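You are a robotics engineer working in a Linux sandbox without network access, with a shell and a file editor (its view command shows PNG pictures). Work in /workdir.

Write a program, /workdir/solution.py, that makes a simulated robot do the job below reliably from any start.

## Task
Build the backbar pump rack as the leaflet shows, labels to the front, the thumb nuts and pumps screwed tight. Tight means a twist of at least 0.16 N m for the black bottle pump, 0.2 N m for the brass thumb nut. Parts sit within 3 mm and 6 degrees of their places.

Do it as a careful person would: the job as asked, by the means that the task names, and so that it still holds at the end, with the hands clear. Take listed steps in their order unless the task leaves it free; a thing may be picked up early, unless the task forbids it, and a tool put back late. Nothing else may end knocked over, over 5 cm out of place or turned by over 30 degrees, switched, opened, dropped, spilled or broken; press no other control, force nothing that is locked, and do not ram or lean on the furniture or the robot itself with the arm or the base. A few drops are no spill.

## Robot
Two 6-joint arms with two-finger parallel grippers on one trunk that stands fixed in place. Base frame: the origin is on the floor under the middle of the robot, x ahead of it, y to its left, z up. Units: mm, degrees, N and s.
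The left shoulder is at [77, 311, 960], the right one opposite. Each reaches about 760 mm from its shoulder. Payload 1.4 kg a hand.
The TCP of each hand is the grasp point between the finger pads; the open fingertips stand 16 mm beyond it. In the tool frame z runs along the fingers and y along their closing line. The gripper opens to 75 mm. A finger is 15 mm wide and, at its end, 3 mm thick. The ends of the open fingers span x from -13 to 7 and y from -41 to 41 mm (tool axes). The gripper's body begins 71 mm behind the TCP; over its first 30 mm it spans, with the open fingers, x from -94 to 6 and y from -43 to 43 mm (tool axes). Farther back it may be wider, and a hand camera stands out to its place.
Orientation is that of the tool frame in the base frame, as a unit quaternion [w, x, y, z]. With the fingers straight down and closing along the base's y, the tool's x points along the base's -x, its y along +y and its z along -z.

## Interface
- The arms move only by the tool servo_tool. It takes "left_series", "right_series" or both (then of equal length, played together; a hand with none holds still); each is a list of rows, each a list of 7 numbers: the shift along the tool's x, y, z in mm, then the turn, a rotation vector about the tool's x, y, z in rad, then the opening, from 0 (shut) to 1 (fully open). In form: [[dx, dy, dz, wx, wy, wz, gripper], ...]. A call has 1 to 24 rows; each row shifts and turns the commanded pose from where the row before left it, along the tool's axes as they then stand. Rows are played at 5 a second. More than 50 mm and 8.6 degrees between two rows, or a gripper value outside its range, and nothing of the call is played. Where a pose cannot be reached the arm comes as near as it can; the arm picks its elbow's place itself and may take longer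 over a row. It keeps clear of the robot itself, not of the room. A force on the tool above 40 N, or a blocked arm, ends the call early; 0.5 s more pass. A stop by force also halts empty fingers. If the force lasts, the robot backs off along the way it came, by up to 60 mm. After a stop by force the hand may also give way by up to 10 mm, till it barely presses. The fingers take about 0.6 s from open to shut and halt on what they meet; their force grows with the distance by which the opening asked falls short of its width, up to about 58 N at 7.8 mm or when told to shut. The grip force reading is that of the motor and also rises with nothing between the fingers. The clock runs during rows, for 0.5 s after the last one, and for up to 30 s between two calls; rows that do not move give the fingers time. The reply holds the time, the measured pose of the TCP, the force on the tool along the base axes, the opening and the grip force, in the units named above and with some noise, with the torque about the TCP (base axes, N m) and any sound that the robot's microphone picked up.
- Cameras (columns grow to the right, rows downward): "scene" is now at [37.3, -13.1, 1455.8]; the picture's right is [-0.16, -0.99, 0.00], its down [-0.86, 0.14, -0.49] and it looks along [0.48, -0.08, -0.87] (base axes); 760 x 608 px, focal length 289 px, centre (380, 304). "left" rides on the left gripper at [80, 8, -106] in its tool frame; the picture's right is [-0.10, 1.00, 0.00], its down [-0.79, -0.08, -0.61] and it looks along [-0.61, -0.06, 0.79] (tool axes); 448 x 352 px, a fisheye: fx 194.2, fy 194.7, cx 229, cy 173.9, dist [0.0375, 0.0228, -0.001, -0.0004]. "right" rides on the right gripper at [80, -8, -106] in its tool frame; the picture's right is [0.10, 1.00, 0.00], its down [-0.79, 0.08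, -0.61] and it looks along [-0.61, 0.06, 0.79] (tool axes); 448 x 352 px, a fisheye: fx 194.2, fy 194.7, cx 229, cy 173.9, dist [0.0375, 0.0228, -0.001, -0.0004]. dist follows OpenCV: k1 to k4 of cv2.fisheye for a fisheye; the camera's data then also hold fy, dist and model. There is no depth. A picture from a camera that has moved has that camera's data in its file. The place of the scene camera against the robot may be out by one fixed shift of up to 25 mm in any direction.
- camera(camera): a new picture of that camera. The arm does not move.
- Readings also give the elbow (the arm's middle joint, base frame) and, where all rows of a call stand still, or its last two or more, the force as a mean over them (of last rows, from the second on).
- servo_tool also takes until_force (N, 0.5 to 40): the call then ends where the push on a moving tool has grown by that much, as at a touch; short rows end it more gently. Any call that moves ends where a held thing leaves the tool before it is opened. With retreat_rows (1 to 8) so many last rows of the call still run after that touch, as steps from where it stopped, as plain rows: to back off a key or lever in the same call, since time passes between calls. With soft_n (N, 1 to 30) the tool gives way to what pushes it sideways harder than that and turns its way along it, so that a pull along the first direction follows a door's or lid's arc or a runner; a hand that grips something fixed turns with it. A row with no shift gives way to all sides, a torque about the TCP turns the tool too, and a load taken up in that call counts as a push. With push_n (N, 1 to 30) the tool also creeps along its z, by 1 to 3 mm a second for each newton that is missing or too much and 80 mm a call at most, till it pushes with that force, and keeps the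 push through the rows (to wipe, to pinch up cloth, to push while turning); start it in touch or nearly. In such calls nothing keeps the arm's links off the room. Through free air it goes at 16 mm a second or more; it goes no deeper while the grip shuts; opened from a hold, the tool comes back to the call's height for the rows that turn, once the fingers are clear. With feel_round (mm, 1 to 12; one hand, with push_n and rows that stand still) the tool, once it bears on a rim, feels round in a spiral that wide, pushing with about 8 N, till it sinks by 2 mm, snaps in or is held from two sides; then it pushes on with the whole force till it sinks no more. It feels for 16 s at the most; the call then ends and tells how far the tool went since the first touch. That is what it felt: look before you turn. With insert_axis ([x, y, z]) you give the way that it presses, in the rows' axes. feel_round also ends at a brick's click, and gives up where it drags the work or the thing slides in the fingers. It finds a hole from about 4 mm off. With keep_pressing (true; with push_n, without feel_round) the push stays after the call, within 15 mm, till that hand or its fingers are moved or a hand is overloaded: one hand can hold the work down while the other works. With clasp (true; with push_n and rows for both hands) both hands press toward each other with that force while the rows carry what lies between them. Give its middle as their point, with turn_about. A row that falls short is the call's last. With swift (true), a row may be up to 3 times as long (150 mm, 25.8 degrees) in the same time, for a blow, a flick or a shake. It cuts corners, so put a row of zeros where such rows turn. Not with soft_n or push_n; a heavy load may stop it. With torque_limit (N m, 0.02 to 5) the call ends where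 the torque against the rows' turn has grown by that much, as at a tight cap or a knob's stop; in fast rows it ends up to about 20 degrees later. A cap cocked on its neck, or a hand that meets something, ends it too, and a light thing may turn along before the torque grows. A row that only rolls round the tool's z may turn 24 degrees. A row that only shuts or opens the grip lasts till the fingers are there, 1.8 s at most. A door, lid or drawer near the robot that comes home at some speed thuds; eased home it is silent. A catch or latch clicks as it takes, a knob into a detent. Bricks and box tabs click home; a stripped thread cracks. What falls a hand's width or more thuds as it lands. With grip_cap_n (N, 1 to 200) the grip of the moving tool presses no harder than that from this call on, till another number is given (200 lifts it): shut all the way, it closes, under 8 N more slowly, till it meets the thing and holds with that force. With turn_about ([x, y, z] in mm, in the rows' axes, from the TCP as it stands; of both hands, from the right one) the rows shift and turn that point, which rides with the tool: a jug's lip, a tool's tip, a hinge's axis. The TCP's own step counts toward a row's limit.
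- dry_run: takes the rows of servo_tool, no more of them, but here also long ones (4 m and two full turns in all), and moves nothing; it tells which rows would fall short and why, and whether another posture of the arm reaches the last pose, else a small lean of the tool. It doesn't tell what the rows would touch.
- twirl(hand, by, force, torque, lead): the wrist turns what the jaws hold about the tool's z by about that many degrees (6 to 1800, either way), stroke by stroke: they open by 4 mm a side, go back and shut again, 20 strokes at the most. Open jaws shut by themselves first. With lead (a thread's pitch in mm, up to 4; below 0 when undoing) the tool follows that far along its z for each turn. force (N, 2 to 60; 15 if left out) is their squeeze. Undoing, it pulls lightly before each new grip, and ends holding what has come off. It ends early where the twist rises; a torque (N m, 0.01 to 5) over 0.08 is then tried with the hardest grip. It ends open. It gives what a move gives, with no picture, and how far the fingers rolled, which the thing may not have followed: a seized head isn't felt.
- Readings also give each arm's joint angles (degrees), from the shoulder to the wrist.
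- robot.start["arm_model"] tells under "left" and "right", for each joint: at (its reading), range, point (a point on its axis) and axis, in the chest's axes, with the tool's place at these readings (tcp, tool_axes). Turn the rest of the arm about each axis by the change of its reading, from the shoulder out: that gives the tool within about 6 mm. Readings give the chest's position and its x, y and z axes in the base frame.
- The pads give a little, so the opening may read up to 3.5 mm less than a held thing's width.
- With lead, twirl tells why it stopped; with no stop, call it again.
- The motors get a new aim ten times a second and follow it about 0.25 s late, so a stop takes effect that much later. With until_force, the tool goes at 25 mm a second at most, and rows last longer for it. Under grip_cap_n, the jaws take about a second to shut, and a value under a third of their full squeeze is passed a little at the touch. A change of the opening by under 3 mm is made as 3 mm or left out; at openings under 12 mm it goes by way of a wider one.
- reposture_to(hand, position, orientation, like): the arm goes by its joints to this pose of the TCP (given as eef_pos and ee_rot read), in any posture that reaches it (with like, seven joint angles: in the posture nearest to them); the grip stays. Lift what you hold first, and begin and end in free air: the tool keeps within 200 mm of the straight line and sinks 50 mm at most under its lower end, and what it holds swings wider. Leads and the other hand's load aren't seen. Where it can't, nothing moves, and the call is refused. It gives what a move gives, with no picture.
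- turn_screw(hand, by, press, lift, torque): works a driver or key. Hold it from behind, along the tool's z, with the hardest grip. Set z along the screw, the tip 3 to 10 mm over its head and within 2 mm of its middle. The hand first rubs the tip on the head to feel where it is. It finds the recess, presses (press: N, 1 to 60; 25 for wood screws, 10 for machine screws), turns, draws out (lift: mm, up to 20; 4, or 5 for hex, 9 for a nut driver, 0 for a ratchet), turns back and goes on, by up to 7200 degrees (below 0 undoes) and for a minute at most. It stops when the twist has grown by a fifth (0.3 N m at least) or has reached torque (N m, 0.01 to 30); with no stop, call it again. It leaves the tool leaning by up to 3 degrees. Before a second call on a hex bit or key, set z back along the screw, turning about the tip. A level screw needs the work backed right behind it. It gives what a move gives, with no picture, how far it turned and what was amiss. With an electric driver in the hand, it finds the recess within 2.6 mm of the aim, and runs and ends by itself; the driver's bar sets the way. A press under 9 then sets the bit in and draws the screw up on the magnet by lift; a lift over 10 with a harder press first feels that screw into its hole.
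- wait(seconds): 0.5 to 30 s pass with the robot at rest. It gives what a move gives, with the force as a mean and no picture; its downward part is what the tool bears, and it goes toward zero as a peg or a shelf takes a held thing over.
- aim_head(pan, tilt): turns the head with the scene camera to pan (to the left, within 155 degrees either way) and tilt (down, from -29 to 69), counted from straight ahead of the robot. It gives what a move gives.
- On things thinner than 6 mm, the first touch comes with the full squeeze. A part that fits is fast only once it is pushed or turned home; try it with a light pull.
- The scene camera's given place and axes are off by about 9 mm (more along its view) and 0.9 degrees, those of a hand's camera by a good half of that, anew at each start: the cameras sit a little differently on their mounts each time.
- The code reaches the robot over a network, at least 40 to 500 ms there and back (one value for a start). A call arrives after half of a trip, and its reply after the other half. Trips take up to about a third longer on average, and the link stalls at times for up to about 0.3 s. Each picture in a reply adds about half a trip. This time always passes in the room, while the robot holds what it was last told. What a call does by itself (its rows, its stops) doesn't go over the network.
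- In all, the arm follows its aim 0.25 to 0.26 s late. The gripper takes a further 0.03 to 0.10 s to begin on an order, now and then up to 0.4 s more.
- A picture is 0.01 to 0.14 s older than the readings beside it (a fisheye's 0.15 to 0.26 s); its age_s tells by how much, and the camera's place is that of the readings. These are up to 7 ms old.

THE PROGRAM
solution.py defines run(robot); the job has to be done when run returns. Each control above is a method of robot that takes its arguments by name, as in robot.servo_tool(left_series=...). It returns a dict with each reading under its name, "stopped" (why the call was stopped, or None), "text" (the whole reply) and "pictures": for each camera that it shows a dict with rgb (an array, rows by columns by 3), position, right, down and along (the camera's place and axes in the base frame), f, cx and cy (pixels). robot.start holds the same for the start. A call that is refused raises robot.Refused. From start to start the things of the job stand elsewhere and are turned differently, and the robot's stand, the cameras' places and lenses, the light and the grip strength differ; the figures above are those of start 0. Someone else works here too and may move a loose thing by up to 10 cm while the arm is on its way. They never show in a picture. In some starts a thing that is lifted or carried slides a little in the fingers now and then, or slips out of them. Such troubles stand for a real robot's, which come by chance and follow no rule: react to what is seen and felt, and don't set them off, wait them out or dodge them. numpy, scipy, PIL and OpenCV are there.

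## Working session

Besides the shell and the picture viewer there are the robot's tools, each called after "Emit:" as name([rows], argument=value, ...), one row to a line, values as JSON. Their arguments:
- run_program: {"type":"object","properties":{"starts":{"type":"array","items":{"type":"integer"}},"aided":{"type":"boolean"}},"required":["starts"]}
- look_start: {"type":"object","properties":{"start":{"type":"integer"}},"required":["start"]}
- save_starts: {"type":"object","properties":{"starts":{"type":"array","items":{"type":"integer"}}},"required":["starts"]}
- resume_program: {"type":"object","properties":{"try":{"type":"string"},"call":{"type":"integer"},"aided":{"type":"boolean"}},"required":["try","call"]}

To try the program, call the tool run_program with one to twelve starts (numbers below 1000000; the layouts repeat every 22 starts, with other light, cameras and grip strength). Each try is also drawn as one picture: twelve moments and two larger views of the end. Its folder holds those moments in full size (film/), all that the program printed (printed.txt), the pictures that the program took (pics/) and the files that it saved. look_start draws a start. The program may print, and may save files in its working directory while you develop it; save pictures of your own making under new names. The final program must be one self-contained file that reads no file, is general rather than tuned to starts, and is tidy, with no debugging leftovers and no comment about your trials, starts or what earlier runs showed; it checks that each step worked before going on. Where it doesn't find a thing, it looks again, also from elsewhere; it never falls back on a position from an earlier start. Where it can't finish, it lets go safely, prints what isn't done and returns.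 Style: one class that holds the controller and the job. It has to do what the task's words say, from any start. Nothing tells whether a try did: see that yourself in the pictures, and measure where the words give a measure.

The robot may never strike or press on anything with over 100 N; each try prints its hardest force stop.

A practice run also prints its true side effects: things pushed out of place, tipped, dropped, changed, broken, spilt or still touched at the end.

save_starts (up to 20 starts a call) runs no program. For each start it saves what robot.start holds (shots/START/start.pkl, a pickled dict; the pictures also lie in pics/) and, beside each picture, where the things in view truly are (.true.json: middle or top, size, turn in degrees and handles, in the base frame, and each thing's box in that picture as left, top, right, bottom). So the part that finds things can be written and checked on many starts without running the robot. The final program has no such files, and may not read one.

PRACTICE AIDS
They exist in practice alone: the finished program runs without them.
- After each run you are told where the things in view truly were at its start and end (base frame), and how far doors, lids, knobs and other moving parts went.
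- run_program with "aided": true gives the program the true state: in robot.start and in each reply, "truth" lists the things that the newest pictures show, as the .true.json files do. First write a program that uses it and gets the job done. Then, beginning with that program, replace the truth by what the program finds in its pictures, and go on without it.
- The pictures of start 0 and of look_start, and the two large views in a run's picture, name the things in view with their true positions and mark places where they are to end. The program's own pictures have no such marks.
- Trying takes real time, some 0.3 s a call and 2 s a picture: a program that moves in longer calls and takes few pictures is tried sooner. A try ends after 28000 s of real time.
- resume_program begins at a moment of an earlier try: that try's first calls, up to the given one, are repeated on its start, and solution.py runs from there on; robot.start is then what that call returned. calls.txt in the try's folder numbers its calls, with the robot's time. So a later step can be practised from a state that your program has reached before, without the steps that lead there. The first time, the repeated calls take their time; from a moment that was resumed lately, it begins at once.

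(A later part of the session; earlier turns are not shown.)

```bash
cd /workdir; cat src/60_survey.py src/75_recovery.py src/80_job.py
```

```text
    # -------------------------------------------------------------- finding things

    def reframe(self, pose, views):
        """Makes a pose the origin."""
        for hand in SIDE:
            self.base[hand] = inverse(pose) @ self.base[hand]
        for thing in list(views) + list(self.parts.values()):
            thing.pose = inverse(pose) @ thing.pose

    def others(self, *names):
        return [part for name, part in self.parts.items() if name not in names]

    def blockers(self, *names):
        """What may hide the named parts."""
        return self.others(*names) + [TABLE]

    def find(self, name, views, height=0.0, middle=(40, 0), reach=(280, 440), yaws=None, least=0.0):
        """Looks for a part that stands upright at a height, wherever no other part is."""
        shape, others = SHAPES[name.rstrip(" 123")], self.blockers(name)
        length, width = np.ptp(shape.skin, axis=0)[[1, 0]]
        yaws = np.arange(0, 180, 4 if length > 100 else 15 if length > 1.5 * width else 22.5) if yaws is None else yaws
        known = [part for part in others if part.shape.colour]
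        best, most = None, least
        for score, pose in guesses(views, shape, height, known, middle, reach, yaws):
            part = Part(name, shape, pose)
            (share,), (count,), _ = fit([([part], pose, [3, 3, 1, 0, 0, 2 + 400 / length])], [part], views, others)
            core = apply(part.pose, template(shape)[0])
            free = all(depth_in(core, other.planes()) > -1 for other in known)
            if free and score > 0.08 and share > 0.18 and score * share > most:
                best, most = part, score * share
        if best is None:
            raise Trouble(f"the {name} is not in sight")
        self.parts[name] = best
        self.say("found", name, most, to_twist(best.pose))
        best.pose = flat_pose(*best.pose[:3, 3], wrap(yaw_of(best.pose), 180))
        if "bottle" in name or "pump" in name:
            self.find_turn(best, views, np.arange(0, 180 if "bottle" in name else 360, 22.5))
        return best

    def find_turn(self, part, views, turns):
        """Tries turns of a part about its axis, for its label or its nozzle, and keeps the best."""
        trials = [Part(part.name, part.shape, pose) for pose in part.pose @ turn(2, turns)]
        spread, others = [1, 1, 0.5, 0, 0, turns[1] / 3], self.blockers(part.name)
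        fits = [fit([([trial], trial.pose, spread)], [trial], views, others, 2) for trial in trials]
        score = [count[0] * share[0] for share, count, _ in fits]
        part.pose = trials[np.argmax(score)].pose

    def scene_view(self):
        view = View(self.robot.camera(camera="scene")["pictures"]["scene"])
        view.pose = self.base["left"] @ view.pose
        return view

    def set_support(self, name, carried, views):
        """Puts the stand or the holder under the row of three that it carries."""
        row = np.array([self.parts[n].pose[:2, 3] for n in carried])
        along = np.linalg.svd(row - row.mean(0))[2][0]
        pose = flat_pose(*row.mean(0), 0, wrap(np.degrees(np.arctan2(along[1], along[0])) - 90 * (name == "holder"), 180))
        self.parts[name] = Part(name, SHAPES[name], pose)

    def survey(self):
        for hand in SIDE:
            self.swing(hand, PARKED)
        self.resync(hand)
        scene = self.scene_view()
        score, pose = guesses([scene], SHAPES["rack"], 0, [], (500, 0), (300, 600), np.arange(-60, 61, 5), 1, 6)[0]
        self.reframe(pose, [])
        tours = {hand: self.take_tour(hand) for hand in SIDE}
        for hand in SIDE:
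            self.find_mount(hand, tours[hand])
        views = tours["left"] + tours["right"]
        self.calibrate(views)
        for aside in (8, -8):
            with contextlib.suppress(Trouble):
                return self.find_all(views)
            views += [view for hand in SIDE for view in self.take_tour(hand, aside)]
        self.find_all(views)

    def find_all(self, views):
        rack = Part("rack", SHAPES["rack"], guesses(views, SHAPES["rack"], 0, [], (0, 0), (70, 70), np.arange(-12, 13, 2), 1)[0][1])
        for spread in ([5, 5, 7, 0.5, 0.7, 1.5], [1, 1, 1, 0.5, 0.5, 0.5]):
            share = fit([([rack], rack.pose, spread)], [rack], views)[0][0]
        self.say("rack", share)
        if share < 0.4:
            raise Trouble("the rack is not in sight")
        self.parts = {"rack": rack, "deck": Part("deck", SHAPES["deck"], self.base["right"])}
        self.reframe(rack.pose, views)
        self.find("leaflet", views, 0, (150, 0), (60, 120), np.arange(-12, 13, 3))
        pumps, tags = [f"pump {n}" for n in (1, 2, 3)], [f"{colour} tag" for colour in COLOURS]
        for name in pumps:
            self.find(name, views, STAND_TOP, yaws=np.arange(0, 360, 45))
        self.set_support("stand", pumps, views)
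        for colour in COLOURS:
            self.find(f"{colour} bottle", views, yaws=np.arange(0, 90, 22.5))
        keeper = self.find("keeper", views, REST_TOP)
        self.parts["rest"] = Part("rest", SHAPES["rest"], keeper.pose @ shift(z=-REST_TOP))
        for name in ("pan", "grate"):
            self.find(name, views)
        for name in tags:
            self.find(name, views, HOLDER_FLOOR)
        self.set_support("holder", tags, views)
        holder = self.parts["holder"]
        fit([([holder], holder.pose, [2, 2, 0.5, 0, 0, 1.5])], [holder], views, self.blockers("holder"))
        for name in tags:
            slot = np.round(apply(inverse(holder.pose), self.parts[name].pose[:3, 3])[1] / PITCH)
            self.parts[name].pose = holder.pose @ shift(0, slot * PITCH, HOLDER_FLOOR)
        for name in ("nut 1", "nut 2"):
            self.find(name, views, yaws=[0])
        for name, part in self.parts.items():
            if name not in ("rest", "rack", "deck", *tags):
                fit([([part], part.pose, [1.5, 1.5, 1, 0, 0, 2])], [part], views, self.blockers(name))

    def say(self, *words):
        pass

    # -------------------------------------------------------------- finding a part again

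    def search_box(self, name, views, low, high, cell):
        """Scores and poses at which a part may lie within a box, by its colours alone."""
        shape, known = SHAPES[name.rstrip(" 123")], [part for part in self.others(name) if part.shape.colour]
        fields = {s.colour: colour_field(views, s.colour, known, low, high, cell) for s in (shape, shape.trim) if s}
        room = fields["room"] = room_field(known, np.subtract(low, 12), high, 30)
        room.values = np.minimum(room.values, room.points[..., 2])
        return shape, fields

    def sightings(self, name, views):
        """A few poses, far apart, at which the views suggest a part."""
        shape, fields = self.search_box(name, views, (*self.area[0] - 50, -4), (*self.area[1] + 50, 165), 4)
        found, field = [], fields[shape.colour]
        for _ in range(3):
            score, pose = likely_poses(shape, fields, SIX_WAYS, 2)[0]
            found.append((score, pose))
            near = room_field([Part(name, shape, pose)], field.low, field.points[-1, -1, -1] + 1, 20)
            field.values[near.values < 20] = 0.1
        return found

    def identify(self, name, views):
        """Finds how a part lies near where it is thought to be; gives how well the views bear that out."""
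        part, blockers = self.parts[name], self.blockers(name)
        middle, skin = shell(part.shape)[0].mean(0), part.shape.skin
        spot, size = apply(part.pose, middle), np.linalg.norm(skin - middle, axis=1).max()
        planes = np.concatenate([p.planes() for p in blockers])
        views = sorted((v for v in views if v.inside(v.project(spot))), key=lambda v: abs(np.log(np.linalg.norm(v.pose[:3, 3] - spot) / (2 * size + 60))) +
            2 * hidden(apply(part.pose, shell(part.shape)[0]), v.pose[:3, 3], np.r_[planes, v.blind], own=True).mean())[:9]
        shape, fields = self.search_box(name, views, np.maximum(spot - size - 20, (-1e3, -1e3, -2)), spot + size + 20, 2 + (size > 60))
        trials = []
        for score, pose in likely_poses(shape, fields, SIX_WAYS, 3)[:12]:
            pieces = [Part(name, s, pose) for s in (shape, shape.trim) if s]
            for spread in (2.5, 1):
                swing = spread * 57 / np.hypot(*np.ptp(skin, axis=0)[[[1, 0, 0], [2, 2, 1]]]) * 2.5
                frame = pieces[0].pose @ shift(*middle)
                share, count, _ = fit([(pieces, frame, np.r_[[spread] * 3, swing])], pieces, views[:5], blockers, 2)
            score = contrast(shape, fields, pieces[0].pose[None])[0]
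            share = share @ count / max(count.sum(), 10)
            trials.append((share * np.sqrt(max(score, 0)), share, score, count.sum(), pieces[0].pose))
        self.trials = trials
        best = max(trials, key=lambda trial: trial[0])
        part.pose = best[-1]
        return best[:-1]

    # -------------------------------------------------------------- the job

    def fetch(self, names, host, seats):
        """Picks one of some like parts up by a grip that suits a seat, if need be after standing it elsewhere first."""
        how, parts, goals = HANDLING[kind_of(names[0])], [self.parts[name] for name in names], self.parts[host].pose @ seats
        plan = self.plan(parts, goals, how)
        relay = how.stands and (plan is None or plan.worth < -3) and self.plan_relay(parts, goals, how, plan)
        if relay:
            first, spot = relay
            self.take(first)
            self.set_down(first.hand, spot)
            plan = self.plan([self.parts[first.name]], goals, how)
        if plan is None:
            raise Trouble(f"no grip takes the {names[0]} to its place")
        self.take(plan)
        self.held[plan.hand].host, self.held[plan.hand].seat = host, seats[plan.goal]
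        return plan.hand

    def plan_relay(self, parts, goals, how, direct):
        """A plan that takes one of the parts to a free spot from which it gets to a goal more easily, and that spot."""
        flat, best, top = copy.copy(how), None, direct.worth + 6 if direct else -np.inf
        flat.depth, flat.torque = 0, None
        spots = [self.parts["rack"].pose @ shift(PAN_X, y, BASE_TOP) for y in (-45, 0, 45)] + self.vacated
        for part, spot in itertools.product(parts, spots):
            poses = spot @ turn(2, np.arange(0, 360, 45))
            poses = poses[clearance([Part("load", part.shape, shift(z=6))], poses, self.others(part.name), floor=False) > 5]
            first = self.plan([part], poses, flat)
            second = first and self.plan([Part(part.name, part.shape, poses[first.goal])], goals, how)
            if second and second.worth + min(first.worth, 0) / 4 > top:
                best, top = (first, poses[first.goal]), second.worth + min(first.worth, 0) / 4
        return best

    def place(self, hand, seat):
        """Sets the held part in its place and lets go of it."""
        part = self.held[hand]
        self.put(hand)
        self.release(hand)
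        part.seat, part.to_go = seat, max(360 * part.how.turns - FIRST_TWIST, 0)
        self.built.append(part.name)
        self.vacated += [shift(*part.source[:2, 3])] * part.how.stands
        self.withdraw(hand)
        if not part.how.torque:
            part.pose = self.place_of(part)
            if not self.seated(part.name, [self.sight(hand, part.host)]):
                raise Trouble(f"the {part.name} doesn't sit in its place")

    def build(self, names, host, seats):
        """One step of the leaflet. After a trouble it goes on with a part that is still held well, or else looks the table over."""
        names, how = [name for name in names if name not in self.built], HANDLING[kind_of(names[0])]
        for attempt in range(8):
            try:
                hand = next((h for h in SIDE if attempt % 2 and self.holds(h) and self.held[h].seat is not None and not self.has_slid(h)), None)
                if hand:
                    self.lift_clear(hand)
                elif attempt:
                    self.recover([] if how.torque else names, attempt)
                if not any(name in self.built for name in names):
                    self.place(hand or self.fetch(names, host, seats), seats[0])
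                if how.torque:
                    self.screw(self.built[-1])
                return
            except Trouble as trouble:
                self.say("TROUBLE", trouble)
                self.mark(f"trouble {len(self.built)} {attempt}")
                last = trouble
        raise last

    def free_hand(self, hand):
        """Puts back what the hand still holds, and parks it."""
        held = self.held[hand]
        if self.holds(hand):
            self.lift_clear(hand)
            self.set_down(hand, held.source)
        elif np.abs(self.joints(hand) - PARKED).max() > 6:
            if held:
                held.pose, self.parts[held.name], self.held[hand] = held.source, held, None
                self.lost.add(held.name)
            if self.opening[hand] == 0:
                self.drive(hand, [self.joints(hand)] * 2, False, openings=[0, min(self.gap(hand) + 14, OPEN)])
            if clearance(self.riding(hand), [self.tool(hand)], self.obstacles(hand))[0] < 12:
                with contextlib.suppress(Trouble):
                    self.withdraw(hand)
        self.opening[hand] = self.gap(hand)
        self.park(hand)

    def find_again(self, names, views, heights):
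        """Looks for a part round where it was; the other parts named have gone with it."""
        old, riders = self.parts[names[0]].pose, [self.parts.pop(name) for name in names[1:]]
        for height, reach in itertools.product(heights, (140, 260)):
            with contextlib.suppress(Trouble):
                self.find(names[0], views, height, old[:2, 3], (reach, reach), least=0.06)
                self.lost.discard(names[0])
                break
        for rider in riders:
            rider.pose, self.parts[rider.name] = self.parts[names[0]].pose @ inverse(old) @ rider.pose, rider

    def recover(self, doubted, attempt):
        """Frees the hands and finds everything anew; doubted parts that were let go have to show in their places."""
        for hand in SIDE:
            self.free_hand(hand)
        views = [view for hand in SIDE for view in self.take_tour(hand, 8 * (attempt % 3 - 1))]
        if not self.match(self.built, views, (3, 3, 1, 0.1, 0.1, 1), (12, 12, 1, 0.1, 0.1, 5), least=0.45):
            self.find_again(self.built, views, [0])
        for name in doubted:
            if name in self.built and not self.seated(name, views):
                self.built.remove(name)
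        for name in [n for n in self.parts if n not in self.built and any(kind in n for kind in HANDLING)]:
            if name in self.lost or not self.match([name], views, (2, 2, 1, 0.2, 0.2, 2)):
                self.find_again([name], views, [self.parts[name].pose[2, 3], 0])

    def run(self):
        steps, trouble = assembly_steps(), None
        try:
            self.survey()
            while steps:
                self.build(*steps[0])
                del steps[0]
        except Trouble as error:
            trouble = error
        for hand, _ in itertools.product(SIDE if self.parts else (), range(2)):
            with contextlib.suppress(Trouble):
                self.free_hand(hand)
        if trouble:
            print(f"Stopped: {trouble}. Not done: {', '.join(names[0].rstrip(' 1') for names, _, _ in steps)}.")
        else:
            print("The rack is built.")


def run(robot):
    RackBuilder(robot).run()
```

```bash
cd /workdir; sed -n 1,230p src/70_handling.py
```

```text
    # -------------------------------------------------------------- keeping track

    def match(self, names, views, *spreads, carried=(), least=0.3):
        """Moves parts together to where the views show them; tells whether they were seen there.

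        All but the first may also shift a little by themselves. A later spread is tried if the fit is poor.
        """
        best, top = [], least
        for k, spread in enumerate(spreads):
            trials, shots = [copy_of(self.parts[name]) for name in names], [copy.copy(view) for view in views]
            loose = ([(trials, trials[0].pose, spread)] + [([trial], trial.pose, PLAY) for trial in trials[1:]]
                     + [([view], shift(*view.pose[:3, 3]), JITTER) for view in shots if len(views) > 1])
            share, count, doubt = fit(loose, trials, shots, self.blockers(*names) + list(carried))
            self.say("match", names[0], len(views), share, count.sum(), to_twist(inverse(self.parts[names[0]].pose) @ trials[0].pose), doubt[:3])
            score = share @ count / max(count.sum(), 10) - 0.08 * k
            if score > top:
                best, top = trials, score
            if top > 0.55:
                break
        for trial in best:
            self.parts[trial.name].pose = trial.pose
        return bool(best)

    def confirm(self, name, views, spread):
        """Locates a part from some views, of which the last one has to show it by itself."""
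        if not (self.match([name], views[-1:], spread * np.array([2, 2, 0.5, 0.1, 0.1, 2]))
                and self.match([name], views, (1.5, 1.5, 0.5, 0.1, 0.1, 1.5))):
            raise Trouble(f"the {name} is not where it was")

    def carried(self, hand):
        return self.tool(hand) @ self.held[hand].pose

    def holds(self, hand):
        return bool(self.held[hand]) and self.gap(hand) > max(self.held[hand].width - 4.5, 0.4)

    def has_slid(self, hand):
        held = self.held[hand]
        return (apply(inverse(held.pose), PAD) - apply(held.grip, PAD))[2] > held.how.slide or lean_of(held.grip @ held.pose) > 10

    def check_grip(self, hand, view):
        """Sees how the held part sits in the fingers; it slides down and swings more readily than it shifts."""
        held, tool = self.held[hand], view.pose @ inverse(view.mount)
        if not self.holds(hand):
            raise Trouble(f"the {held.name} has slipped out")
        frame, trials = flat_pose(*apply(tool, PAD), yaw_of(tool @ turn(2, 90)) + 90), []
        swing = min(np.ptp(held.shape.skin, axis=0).max() / 60, 1)
        for spread in ((0.4, 0.4, 2, 0.6, 2.5 * swing, 1.5), (2, 0.6, 6, 2, 10 * swing, 3)):
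            trial = Part(held.name, held.shape, tool @ held.taken)
            (share,), (count,), doubt = fit([([trial], frame, spread)], [trial], [view], self.blockers())
            self.say("in hand", held.name, share, count, to_twist(inverse(frame) @ trial.pose @ inverse(tool @ held.taken) @ frame), doubt, self.gap(hand))
            trials.append((share - 0.13 * len(trials), trial))
            if share > 0.42:
                break
        share, trial = max(trials, key=lambda pair: pair[0])
        if share < 0.2:
            raise Trouble(f"the {held.name} is not in the fingers as it was")
        held.pose = inverse(tool) @ trial.pose
        if trial is not trials[0][1]:
            held.taken = held.pose

    def sight(self, hand, host):
        """Looks at the held part, at the rack and at the part of it that is worked on."""
        for part in map(self.parts.get, self.built[1:]):  # a part's play in its seat has to be seen again and again
            part.pose = self.place_of(part) @ from_twist(0.7 * to_twist(inverse(self.place_of(part)) @ part.pose))
        for _ in range(2):
            view, carried = self.look(hand), []
            if self.held[hand]:
                self.check_grip(hand, view)
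                if self.has_slid(hand):
                    raise Trouble(f"the {self.held[hand].name} has slid in the fingers")
                carried = [Part("load", self.held[hand].shape, self.carried(hand))]
            if self.match(self.built, [view], (1.2, 1.2, 0.6, 0.12, 0.12, 0.4), (5, 5, 2, 0.3, 0.3, 1.6), carried=carried, least=0.4):
                if host != "rack":
                    self.match([host], [view], (0.6, 0.6, 0.2, 0.2, 0.2, 0.7), carried=carried)
                self.judge(hand)
                return view
        raise Trouble("the rack is not where it was")

    def viewpoints(self, hand, name, pose):
        """Tool poses from which to see a part: high above it, then on either side of the line of sight at a pose."""
        spot, others = apply(pose, PAD), self.obstacles(hand)
        azimuth, tilt, distance = grid(ROUND[::2], (10, 25, 40, 55), (55, 90, 130, 190)).T
        poses = shift(*spot) @ pointing(azimuth, tilt) @ shift(z=-distance)
        joints, spare = self.reach(hand, poses)
        eyes, ahead = apply(poses, self.mount[hand][:3, 3]), unit(spot - apply(pose, self.mount[hand][:3, 3]))
        across, height = np.cross(ahead, unit(spot - eyes)), np.minimum(poses[:, 2, 3], eyes[:, 2] - 20)
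        ease = -np.abs(joints - self.reach(hand, pose)[0]).max(1) / 180 - np.abs(joints[:, 4] - 90) ** 3 / 2e6
        worth = ease + 170 * np.linalg.norm(across, axis=1) / np.linalg.norm(spot - eyes, axis=1)
        planes = np.concatenate([p.planes(3) for p in others if p.name != name])

        def best(worth, allowed):
            return list(itertools.islice((i for i in np.argsort(-worth) if allowed[i] and spare[i] > 8
                                          and not hidden(spot[None], eyes[i], planes, own=True)[0]
                                          and clearance(self.riding(hand), poses[[i]], others)[0] > 18
                                          and self.arm_gap(hand, joints[i], others) > 10), 1))

        sides = sorted(best(worth, across[:, 2] > 0.25) + best(worth, across[:, 2] < -0.25),
                       key=lambda i: np.abs(joints[i] - self.joints(hand)).max())
        return poses[best(ease + np.minimum(height, 160) / 40 - distance / 200, height > 80) + sides]

    # -------------------------------------------------------------- taking

    def staleness(self, name, hand, grips):
        """A penalty for grips like those that have been tried already."""
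        return sum((5 * np.exp(-np.abs(grips[:, :3, 2] - tried.grip[:3, 2]).sum(1) / 0.5)
                    for tried in self.tried if (tried.name, tried.hand) == (name, hand)), np.zeros(len(grips)))

    def plan(self, parts, goals, how):
        """The best way, of those not tried in vain, by which one of some like parts gets to one of the goal poses."""
        options = []
        for part, hand, (k, goal) in itertools.product(parts, SIDE, enumerate(goals)):
            take, put = part.pose @ how.grips, goal @ shift(z=how.depth if how.torque else 0) @ how.grips
            last = goal @ flat_pose(0, 0, how.depth - 3, -FIRST_TWIST) @ how.grips if how.torque else put
            poses = np.stack([take, shift(z=15) @ take @ shift(z=-25), shift(z=how.lift) @ take, last, last @ shift(z=-30),
                              shift(z=how.depth + how.over + how.tail + 18) @ goal @ how.grips, put], 1)
            joints, spare = self.reach(hand, poses)
            ease = (-10 * np.exp(-spare[:, [0, 3, 6]].min(1).clip(0) / 30) - 6 * np.exp(-spare.min(1).clip(0) / 8)
                    - how.penalties - lean_of(goal) / 3 - np.abs(joints[..., 4] - 90).max(1) ** 3 / 1e5
                    - self.staleness(part.name, hand, how.grips))
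            options += [(ease[i], part, hand, k, i, poses[i], joints[i]) for i in np.flatnonzero(spare.min(1) > 2)]
        best, top = None, -np.inf
        for ease, part, hand, k, i, poses, joints in sorted(options, key=lambda o: -o[0]):
            if ease + 10 <= top:
                break
            others = self.others(part.name)
            gripper = Part("gripper", gripper_shape(round(how.openings[i]), 2), np.eye(4))
            planes = np.concatenate([p.planes() for p in others])
            ease -= 3 * sum(hidden(apply(pose, [PAD]), apply(pose, self.mount[hand][:3, 3]), planes, own=True)[0] for pose in poses[[0, 6]])
            if ease + 10 <= top:
                continue
            room = min(10, *clearance([gripper], shift(z=7) @ poses, others), *(self.arm_gap(hand, q, others) for q in joints[[0, 3]]))
            if (room > 1 and ease + room > top and clearance([gripper], poses[[0, 1, 3, 4]], others).min() > 0.5
                    and self.can_close(Part(part.name, part.shape, inverse(how.grips[i])), how.widths[i])):
                best, top = Plan(part.name, hand, how.grips[i], how.widths[i], how.openings[i], k, ease + room), ease + room
                self.report = np.array([top, room, self.reach(hand, poses)[1].min(), self.reach(hand, poses[[0, 6]])[1].min()])
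        return best

    @staticmethod
    def can_close(held, width):
        return clearance([Part("gripper", gripper_shape(round(width + 4)), np.eye(4))], [np.eye(4)], [held], floor=False)[0] > 0.5

    def use(self, hand):
        """Parks the other hand, out of this one's way."""
        for other in SIDE:
            if other != hand and np.abs(self.joints(other) - PARKED).max() > 6:
                self.park(other)

    def take(self, plan):
        """Picks a part up."""
        name, hand, grip, width = plan[:4]
        part, how, views = self.parts[name], HANDLING[kind_of(name)], []
        self.say("plan", name, hand, self.report, yaw_of(part.pose @ grip @ turn(2, 180)), 180 - lean_of(grip), width)
        self.use(hand)
        self.opening[hand] = plan.opening
        for pose in self.viewpoints(hand, name, part.pose @ grip):
            self.travel(hand, pose)
            views.append(self.look(hand))
            self.confirm(name, views, 1.5 if len(views) == 1 else 1)
        self.travel(hand, shift(z=15) @ part.pose @ grip @ shift(z=-25))
        self.glide(hand, shift(z=13) @ part.pose @ grip, 8)
        self.match([name], views[-2:] + [self.look(hand)], (1.5, 1.5, 0.5, 0.1, 0.1, 1.5))
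        self.tried.append(plan)
        self.settle(hand, part.pose @ grip, PAD, 1.5, hover=10)
        if self.settle(hand, part.pose @ grip, PAD, 1.2) > 4.5:
            raise Trouble(f"the fingers don't get round the {name}")
        seat = inverse(self.tool(hand)) @ part.pose
        self.set_opening(hand, 0, grip_cap_n=how.force)
        self.say("closed", self.gap(hand), self.reply[f"{hand}_finger_force"])
        if not max(width - 4.5, 0.4) < self.gap(hand) < width + 3:
            raise Trouble(f"the fingers missed the {name}")
        held = self.held[hand] = Part(name, part.shape, shift(y=-apply(seat @ grip, PAD)[1]) @ seat)
        held.taken, held.source, held.how, held.seat, held.to_go = held.pose, part.pose, how, None, 0
        held.grip, held.width, held.opening = grip, width, plan.opening
        del self.parts[name]
        self.glide(hand, shift(z=how.lift) @ self.tool(hand), 8)
        self.check_grip(hand, self.look(hand))

    # -------------------------------------------------------------- putting

    def move_part(self, hand, pose, step=3, **options):
        self.glide(hand, pose @ inverse(self.held[hand].pose), step, **options)

    def hover(self, hand, pose, enough):
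        """Brings the held part to where a dip takes it to a pose."""
        held = self.held[hand]
        length = np.ptp(held.shape.skin[:, 1])
        return self.settle(hand, pose @ inverse(held.pose), held.pose[:3, 3], enough, 9 + held.how.over, length * (length > 40))

    def enter(self, hand):
        """Feels for the mouth of its place with the held part, touch by touch, till the part goes in."""
        held, how, rim = self.held[hand], self.held[hand].how, [0.2]

        def past_mouth():
            return (self.carried(hand) - self.place_of(held))[:3, 3] - how.depth * Z

        for touch, spot in enumerate(landing_spots(how)):
            offset = shift(*apply(turn(2, yaw_of(self.tool(hand) @ turn(2, 90)) - 90), np.r_[spot, how.depth]))
            self.hover(hand, offset @ self.place_of(held), 1.5 * how.slack)
            self.sight(hand, held.host)
            goal, inside = self.place_of(held), max(np.percentile(rim, 60) - 1.4, -2.3)
            error = self.hover(hand, offset @ goal, 0.45 * how.slack)
            for _ in range(2):
                self.dip(hand, held.pose[:3, 3], past_mouth()[2] + 5.5)
                if past_mouth()[2] < inside - 0.8 or self.trailing(hand)[1] > 1.1:
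                    break
            self.say("touched", touch, spot, error, apply(turn(2, -yaw_of(self.tool(hand) @ turn(2, 90)) + 90), past_mouth()), self.trailing(hand))
            if past_mouth()[2] > inside and not how.torque:
                self.wiggle(hand, shift(z=-5) @ offset @ goal)
                self.say("wiggled", apply(turn(2, -yaw_of(self.tool(hand) @ turn(2, 90)) + 90), past_mouth()))
            rim.append(past_mouth()[2])
            if rim[-1] < inside and np.linalg.norm(past_mouth()[:2]) < 4 + how.slack + 0.1 * touch:
                if self.take_thread(hand) if how.torque else self.lower(hand, goal):
                    self.say("entered", touch, apply(turn(2, -yaw_of(self.tool(hand) @ turn(2, 90)) + 90), past_mouth()))
                    return
                if not how.torque:
                    self.move_part(hand, shift(z=how.depth + how.over + 3) @ goal, free=False)
            for _ in range(3):
                if past_mouth()[2] < how.over + 5:
                    self.dip(hand, held.pose[:3, 3], past_mouth()[2] - how.over - 11)
        raise Trouble(f"the {held.name} doesn't go in")

    def wiggle(self, hand, pose):
        """Presses the held part toward a pose while turning it to and fro."""
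        held = self.held[hand]
        swing = np.degrees(4 / np.ptp(held.shape.skin[:, 1])) * np.array([0.5, 1, 0.3, -0.4, -1, -0.4, 0])
        self.follow(hand, pose @ turn(2, swing) @ inverse(held.pose), free=False)

    def take_thread(self, hand):
        """Twists the held part, and tries by a light pull whether its thread has taken.
```

```bash
cd /workdir; sed -n 231,450p src/70_handling.py
```

```text
        A pump ends facing the way that it faced when the thread took, so it is started a second time from the front.
        """
        held, start = self.held[hand], self.carried(hand)
        stages = [0, -FIRST_TWIST] + [-yaw_of(inverse(self.place_of(held)) @ start), -FIRST_TWIST] * bool(held.how.tail)
        for first, last in zip(stages, stages[1:]):
            self.follow(hand, shift(z=-2) @ start @ turn(2, np.linspace(first, last, 10)[1:]) @ inverse(held.pose), free=False)
            self.say("stage", yaw_of(inverse(self.place_of(held)) @ self.carried(hand)), (self.carried(hand) - start)[:3, 3], self.trailing(hand))
        twisted = self.carried(hand)
        self.say("twisted", (twisted - start)[:3, 3])
        if np.linalg.norm((twisted - start)[:2, 3]) < 4.5:
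            self.move_part(hand, shift(z=9.5) @ twisted, 3.5, free=False)
            rise = (self.carried(hand) - twisted)[2, 3]
            self.say("pulled", rise, self.reply[f"{hand}_ft_force"])
            if rise < 5:
                return True
        self.move_part(hand, shift(z=14) @ twisted, 4)
        self.move_part(hand, shift(z=14) @ start)
        return False

    def lower(self, hand, goal):
        """Lowers the held part from the mouth of its place; tells whether it gets to its seat."""
        stalls, fall = 0, self.held[hand].how.fall
        for _ in range(18):
            off = (self.carried(hand) - goal)[:3, 3]
            aim = shift(*off[:2] / 2, max(off[2] - 9, -3)) @ goal
            if stalls:
                self.wiggle(hand, aim)
            else:
                self.move_part(hand, aim, 2, free=False)
            left = (self.carried(hand) - goal)[2, 3]
            self.say("lowered", to_twist(inverse(goal) @ self.carried(hand)), self.trailing(hand))
            stalls = (stalls + 1) * (left > off[2] - 1.5)
            if left < 1.2 or stalls > 2 * (left > fall):
                break
        return left < fall and np.linalg.norm((self.carried(hand) - goal)[:2, 3]) < 3 + fall / 2

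    def release(self, hand):
        """Opens the fingers, once the arm has stopped pushing or pulling, so that it doesn't spring away."""
        held = self.held[hand]
        self.drive(hand, [self.joints(hand)], free=False)
        held.pose, self.parts[held.name], self.held[hand] = self.carried(hand), held, None
        self.set_opening(hand, held.opening)

    def withdraw(self, hand):
        self.glide(hand, shift(z=6) @ self.tool(hand) @ shift(z=-30), 8)

    def place_of(self, part):
        """Where a part belongs; one that has taken its thread is as far up as it still has to go."""
        return self.parts[part.host].pose @ part.seat @ flat_pose(0, 0, max(part.to_go, 0) / 360 * part.how.pitch, part.to_go)

    def put(self, hand):
        """Carries the held part to its place, and sets it in."""
        held, how = self.held[hand], self.held[hand].how

        def over(height):
            return shift(z=how.depth + how.over + height) @ self.place_of(held) @ inverse(held.pose)

        self.travel(hand, shift(-how.aside) @ over(how.tail + 12 if how.tail else 24))
        self.sight(hand, held.host)
        if how.aside:
            self.travel(hand, over(22))
        for height in (how.tail + 6, how.tail - 20, 12) if how.tail else (12,):
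            self.glide(hand, over(height), 6)
        self.enter(hand)

    def seated(self, name, views):
        """Whether the views show a part that was let go in its place."""
        part = self.parts[name]
        place = part.pose = self.place_of(part)
        seen = self.match([name], views, (0.7, 0.7, 1.5, 0.7, 0.7, 0.7), (2, 2, 4, 2.5, 2.5, 3))
        return seen and np.linalg.norm((part.pose - place)[:3, 3]) < 4 and lean_of(part.pose) < 5

    def lift_clear(self, hand):
        """Lifts the hand straight up till it is clear of everything, as far as the arm reaches."""
        poses = shift(z=np.arange(0, 141, 5.0)) @ self.tool(hand)
        poses = poses[:1 + np.cumprod(self.reach(hand, poses[1:])[1] > 0).sum()]
        gaps = clearance(self.riding(hand), poses, self.obstacles(hand), 9)
        self.drive(hand, self.reach(hand, poses[:gaps.argmax() + 1])[0])

    def set_down(self, hand, pose):
        """Stands the held part on the table or on its support."""
        held, how = self.held[hand], self.held[hand].how
        self.travel(hand, shift(z=how.lift + 4) @ pose @ inverse(held.pose))
        with contextlib.suppress(Trouble):
            self.check_grip(hand, self.look(hand))
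        for spot in landing_spots(how)[6:16]:
            self.hover(hand, shift(*spot, how.lift - how.over - 14) @ pose, 0.8)
            if self.lower(hand, shift(*spot) @ pose):
                self.release(hand)
                held.pose = flat_pose(*held.pose[:2, 3], pose[2, 3], yaw_of(held.pose))
                return self.withdraw(hand)
            self.move_part(hand, shift(z=how.lift) @ pose, 5)
        raise Trouble(f"the {held.name} can't be set down")

    # -------------------------------------------------------------- screwing

    def free_opening(self, name):
        """The opening at which the fingers pass all round a part."""
        return round(2 * np.linalg.norm(self.parts[name].shape.skin[:, :2], axis=1).max() + 10)

    def sweep(self, name, place):
        """The hand and the grips, from first to last, of the best clockwise stroke round a place."""
        how, others, axis = HANDLING[kind_of(name)], self.others(name), shift(*place[:3, 3])
        wide, narrow = (Part("gripper", gripper_shape(w, 3), np.eye(4)) for w in (self.free_opening(name), round(how.widths[0] + 12)))
        best, top = None, -np.inf
        for hand, row in itertools.product(SIDE, np.flatnonzero(TILTS >= 25)):
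            grips = how.grips[row::len(TILTS)][::-1]
            poses = axis @ grips
            joints, spare = self.reach(hand, np.stack([poses, shift(z=12) @ poses], 1))
            good = (spare.min(1) > 12) & (np.abs(joints[:, 0, 4] - 90) < 68)
            good[good] = clearance([wide], RAISED @ poses[good], others) > 2.5
            good[good] = clearance([narrow], shift(z=3) @ poses[good], others) > 2.5
            good[good] = [self.arm_gap(hand, q, others) > 3 for q in joints[good, 0]]
            runs = ndimage.label(good)[0]
            run = np.flatnonzero(good & (runs == np.argmax(np.bincount(runs, good))))
            run = run[max(len(run) - 19, 0) // 2:][:19]
            if len(run) < 4:
                continue
            worth = (len(run) - 6 * np.exp(-spare[run, 0].min() / 25) - row / 10
                     - 2 * self.staleness(f"turning {name}", hand, grips[run]).mean())
            if how.tail:  # a stroke has to take the nozzle past a finger, and one has to be left at the end
                worth += (2 * min(len(run) - 1 - np.ptp(nozzle_zone(grips[0])) / STEP, 4)
                          + 2 * min(len(run) - 1 - first_grip(poses[run], place), 4) - 0.5 * len(run))
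            if worth > top:
                best, top = (hand, grips[run]), worth
                self.report = np.array([len(run), spare[run].min(), len(run) - 1 - np.ptp(nozzle_zone(grips[0])) / STEP, len(run) - 1 - first_grip(poses[run], place)])
        if best is None:
            raise Trouble(f"no room to turn the {name}")
        return best

    def circle(self, hand, poses, index, wide, narrow=None):
        """Opens the fingers and takes them round a part to one of some poses; with narrow they come down there to grip."""
        now = np.argmax(poses[:, :3, 2] @ self.tool(hand)[:3, 2])
        steps = np.linspace(now, index, (abs(index - now) + 3) // 2).round().astype(int)
        rows = [(self.joints(hand), opening) for opening in (0, self.gap(hand) + 10) if self.opening[hand] == 0]
        rows += [(joints, wide) for joints in self.reach(hand, RAISED @ poses[steps])[0]]
        if narrow:
            rows += zip(self.reach(hand, shift(z=np.array([3, 0])) @ poses[index])[0], (wide, narrow))
        path, openings = zip(*rows)
        self.drive(hand, np.array(path), openings=openings, swift=True)

    def twist(self, hand, poses, how):
        """Turns what the fingers have closed on as the poses turn; gives the angle, and whether it met its torque."""
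        start = self.tool(hand)
        poses = shift(*-start[:3, 1] * apply(inverse(start) @ poses[0], PAD)[1]) @ poses
        sink = shift(z=-how.pitch * STEP / 360 * np.arange(1, len(poses)))
        try:
            self.follow(hand, sink @ poses[1:] @ inverse(poses[0]) @ start, free=False, torque_limit=how.torque)
            stopped = self.reply[f"{hand}_wrist_torque"][2] > how.torque + 0.1
            self.say("turned", self.trailing(hand), self.reply[f"{hand}_wrist_torque"], self.reply[f"{hand}_ft_force"], self.gap(hand))
        except Stopped as stop:
            stopped = "torque" in str(stop) or "left the tool" in str(stop)
            if not stopped:
                raise
        return max(-wrap(yaw_of(self.tool(hand) @ inverse(start))) - 5 * stopped, 0), stopped

    def screw(self, name):
        """Turns a part that has taken its thread, stroke by stroke, till it has twice met its torque at the thread's end."""
        part, how = self.parts[name], HANDLING[kind_of(name)]
        hand, grips = self.sweep(name, self.parts[part.host].pose @ part.seat)
        self.tried.append(Plan(f"turning {name}", hand, grips[len(grips) // 2], *[None] * 4))
        self.say("sweep", hand, self.report, wrap(yaw_of(grips[0]) + 180), 180 - lean_of(grips[0]))

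        def ring():
            part.pose = self.place_of(part)
            return shift(*part.pose[:3, 3]) @ grips

        front, opening, width = np.abs(grips[:, 1, 2]).argmin(), self.free_opening(name), how.widths[0]
        self.use(hand)
        self.opening[hand] = opening
        self.travel(hand, RAISED @ ring()[front] @ shift(z=-32))
        self.glide(hand, RAISED @ ring()[front], 5)
        stops = misses = 0
        for count in range(int(2 * how.turns * 360 / STEP / (len(grips) - 1)) + 10):
            if stops or misses or count % 3 == 0 or how.tail and part.to_go < 200:
                if count:
                    self.circle(hand, ring(), front, opening)
                view = self.sight(hand, part.host)
                if how.tail:
                    ring()
                    reckoned = part.pose
                    self.match([name], [view], (0.5, 0.5, 0.7, 0, 0, 14 if stops or misses else 5))
                    part.to_go += yaw_of(inverse(reckoned) @ part.pose)
            poses = ring()
            if stops >= 2 and part.to_go < (25 if how.tail else 450):
                self.mark(f"{name} tight", hand=hand, grips=grips)
                return self.withdraw(hand)
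            if stops == 4:
                break
            first = first_grip(poses, part.pose) if how.tail else 0
            self.circle(hand, poses, first, opening, width + 12)
            self.settle(hand, poses[first], PAD, 2.5)
            self.set_opening(hand, 0, grip_cap_n=how.force)
            self.say("stroke", count, first, (self.tool(hand) - poses[first])[:3, 3], part.to_go, self.gap(hand), self.tru(name), self.tru("rack"))
            misses = (misses + 1) * (not width - 4.5 < self.gap(hand) < width + 1)
            if misses >= 3 and self.gap(hand) < width:
                self.built.remove(name)
                self.lost.add(name)
                raise Trouble(f"the {name} is not on its thread")
            if misses == 0 or misses > 1 and self.gap(hand) > width:
                angle = 45 if stops else max(part.to_go, 0) + 105 / how.pitch
                angle, stopped = self.twist(hand, poses[first:][:int(angle / STEP) + 1], how)
                self.say("stroke turned", angle, stopped)
                part.to_go, stops = part.to_go - angle, (stops + 1) * stopped
        raise Trouble(f"the {name} doesn't get tight")

    def mark(self, name, **values):
        pass

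    def judge(self, hand):
        pass
```

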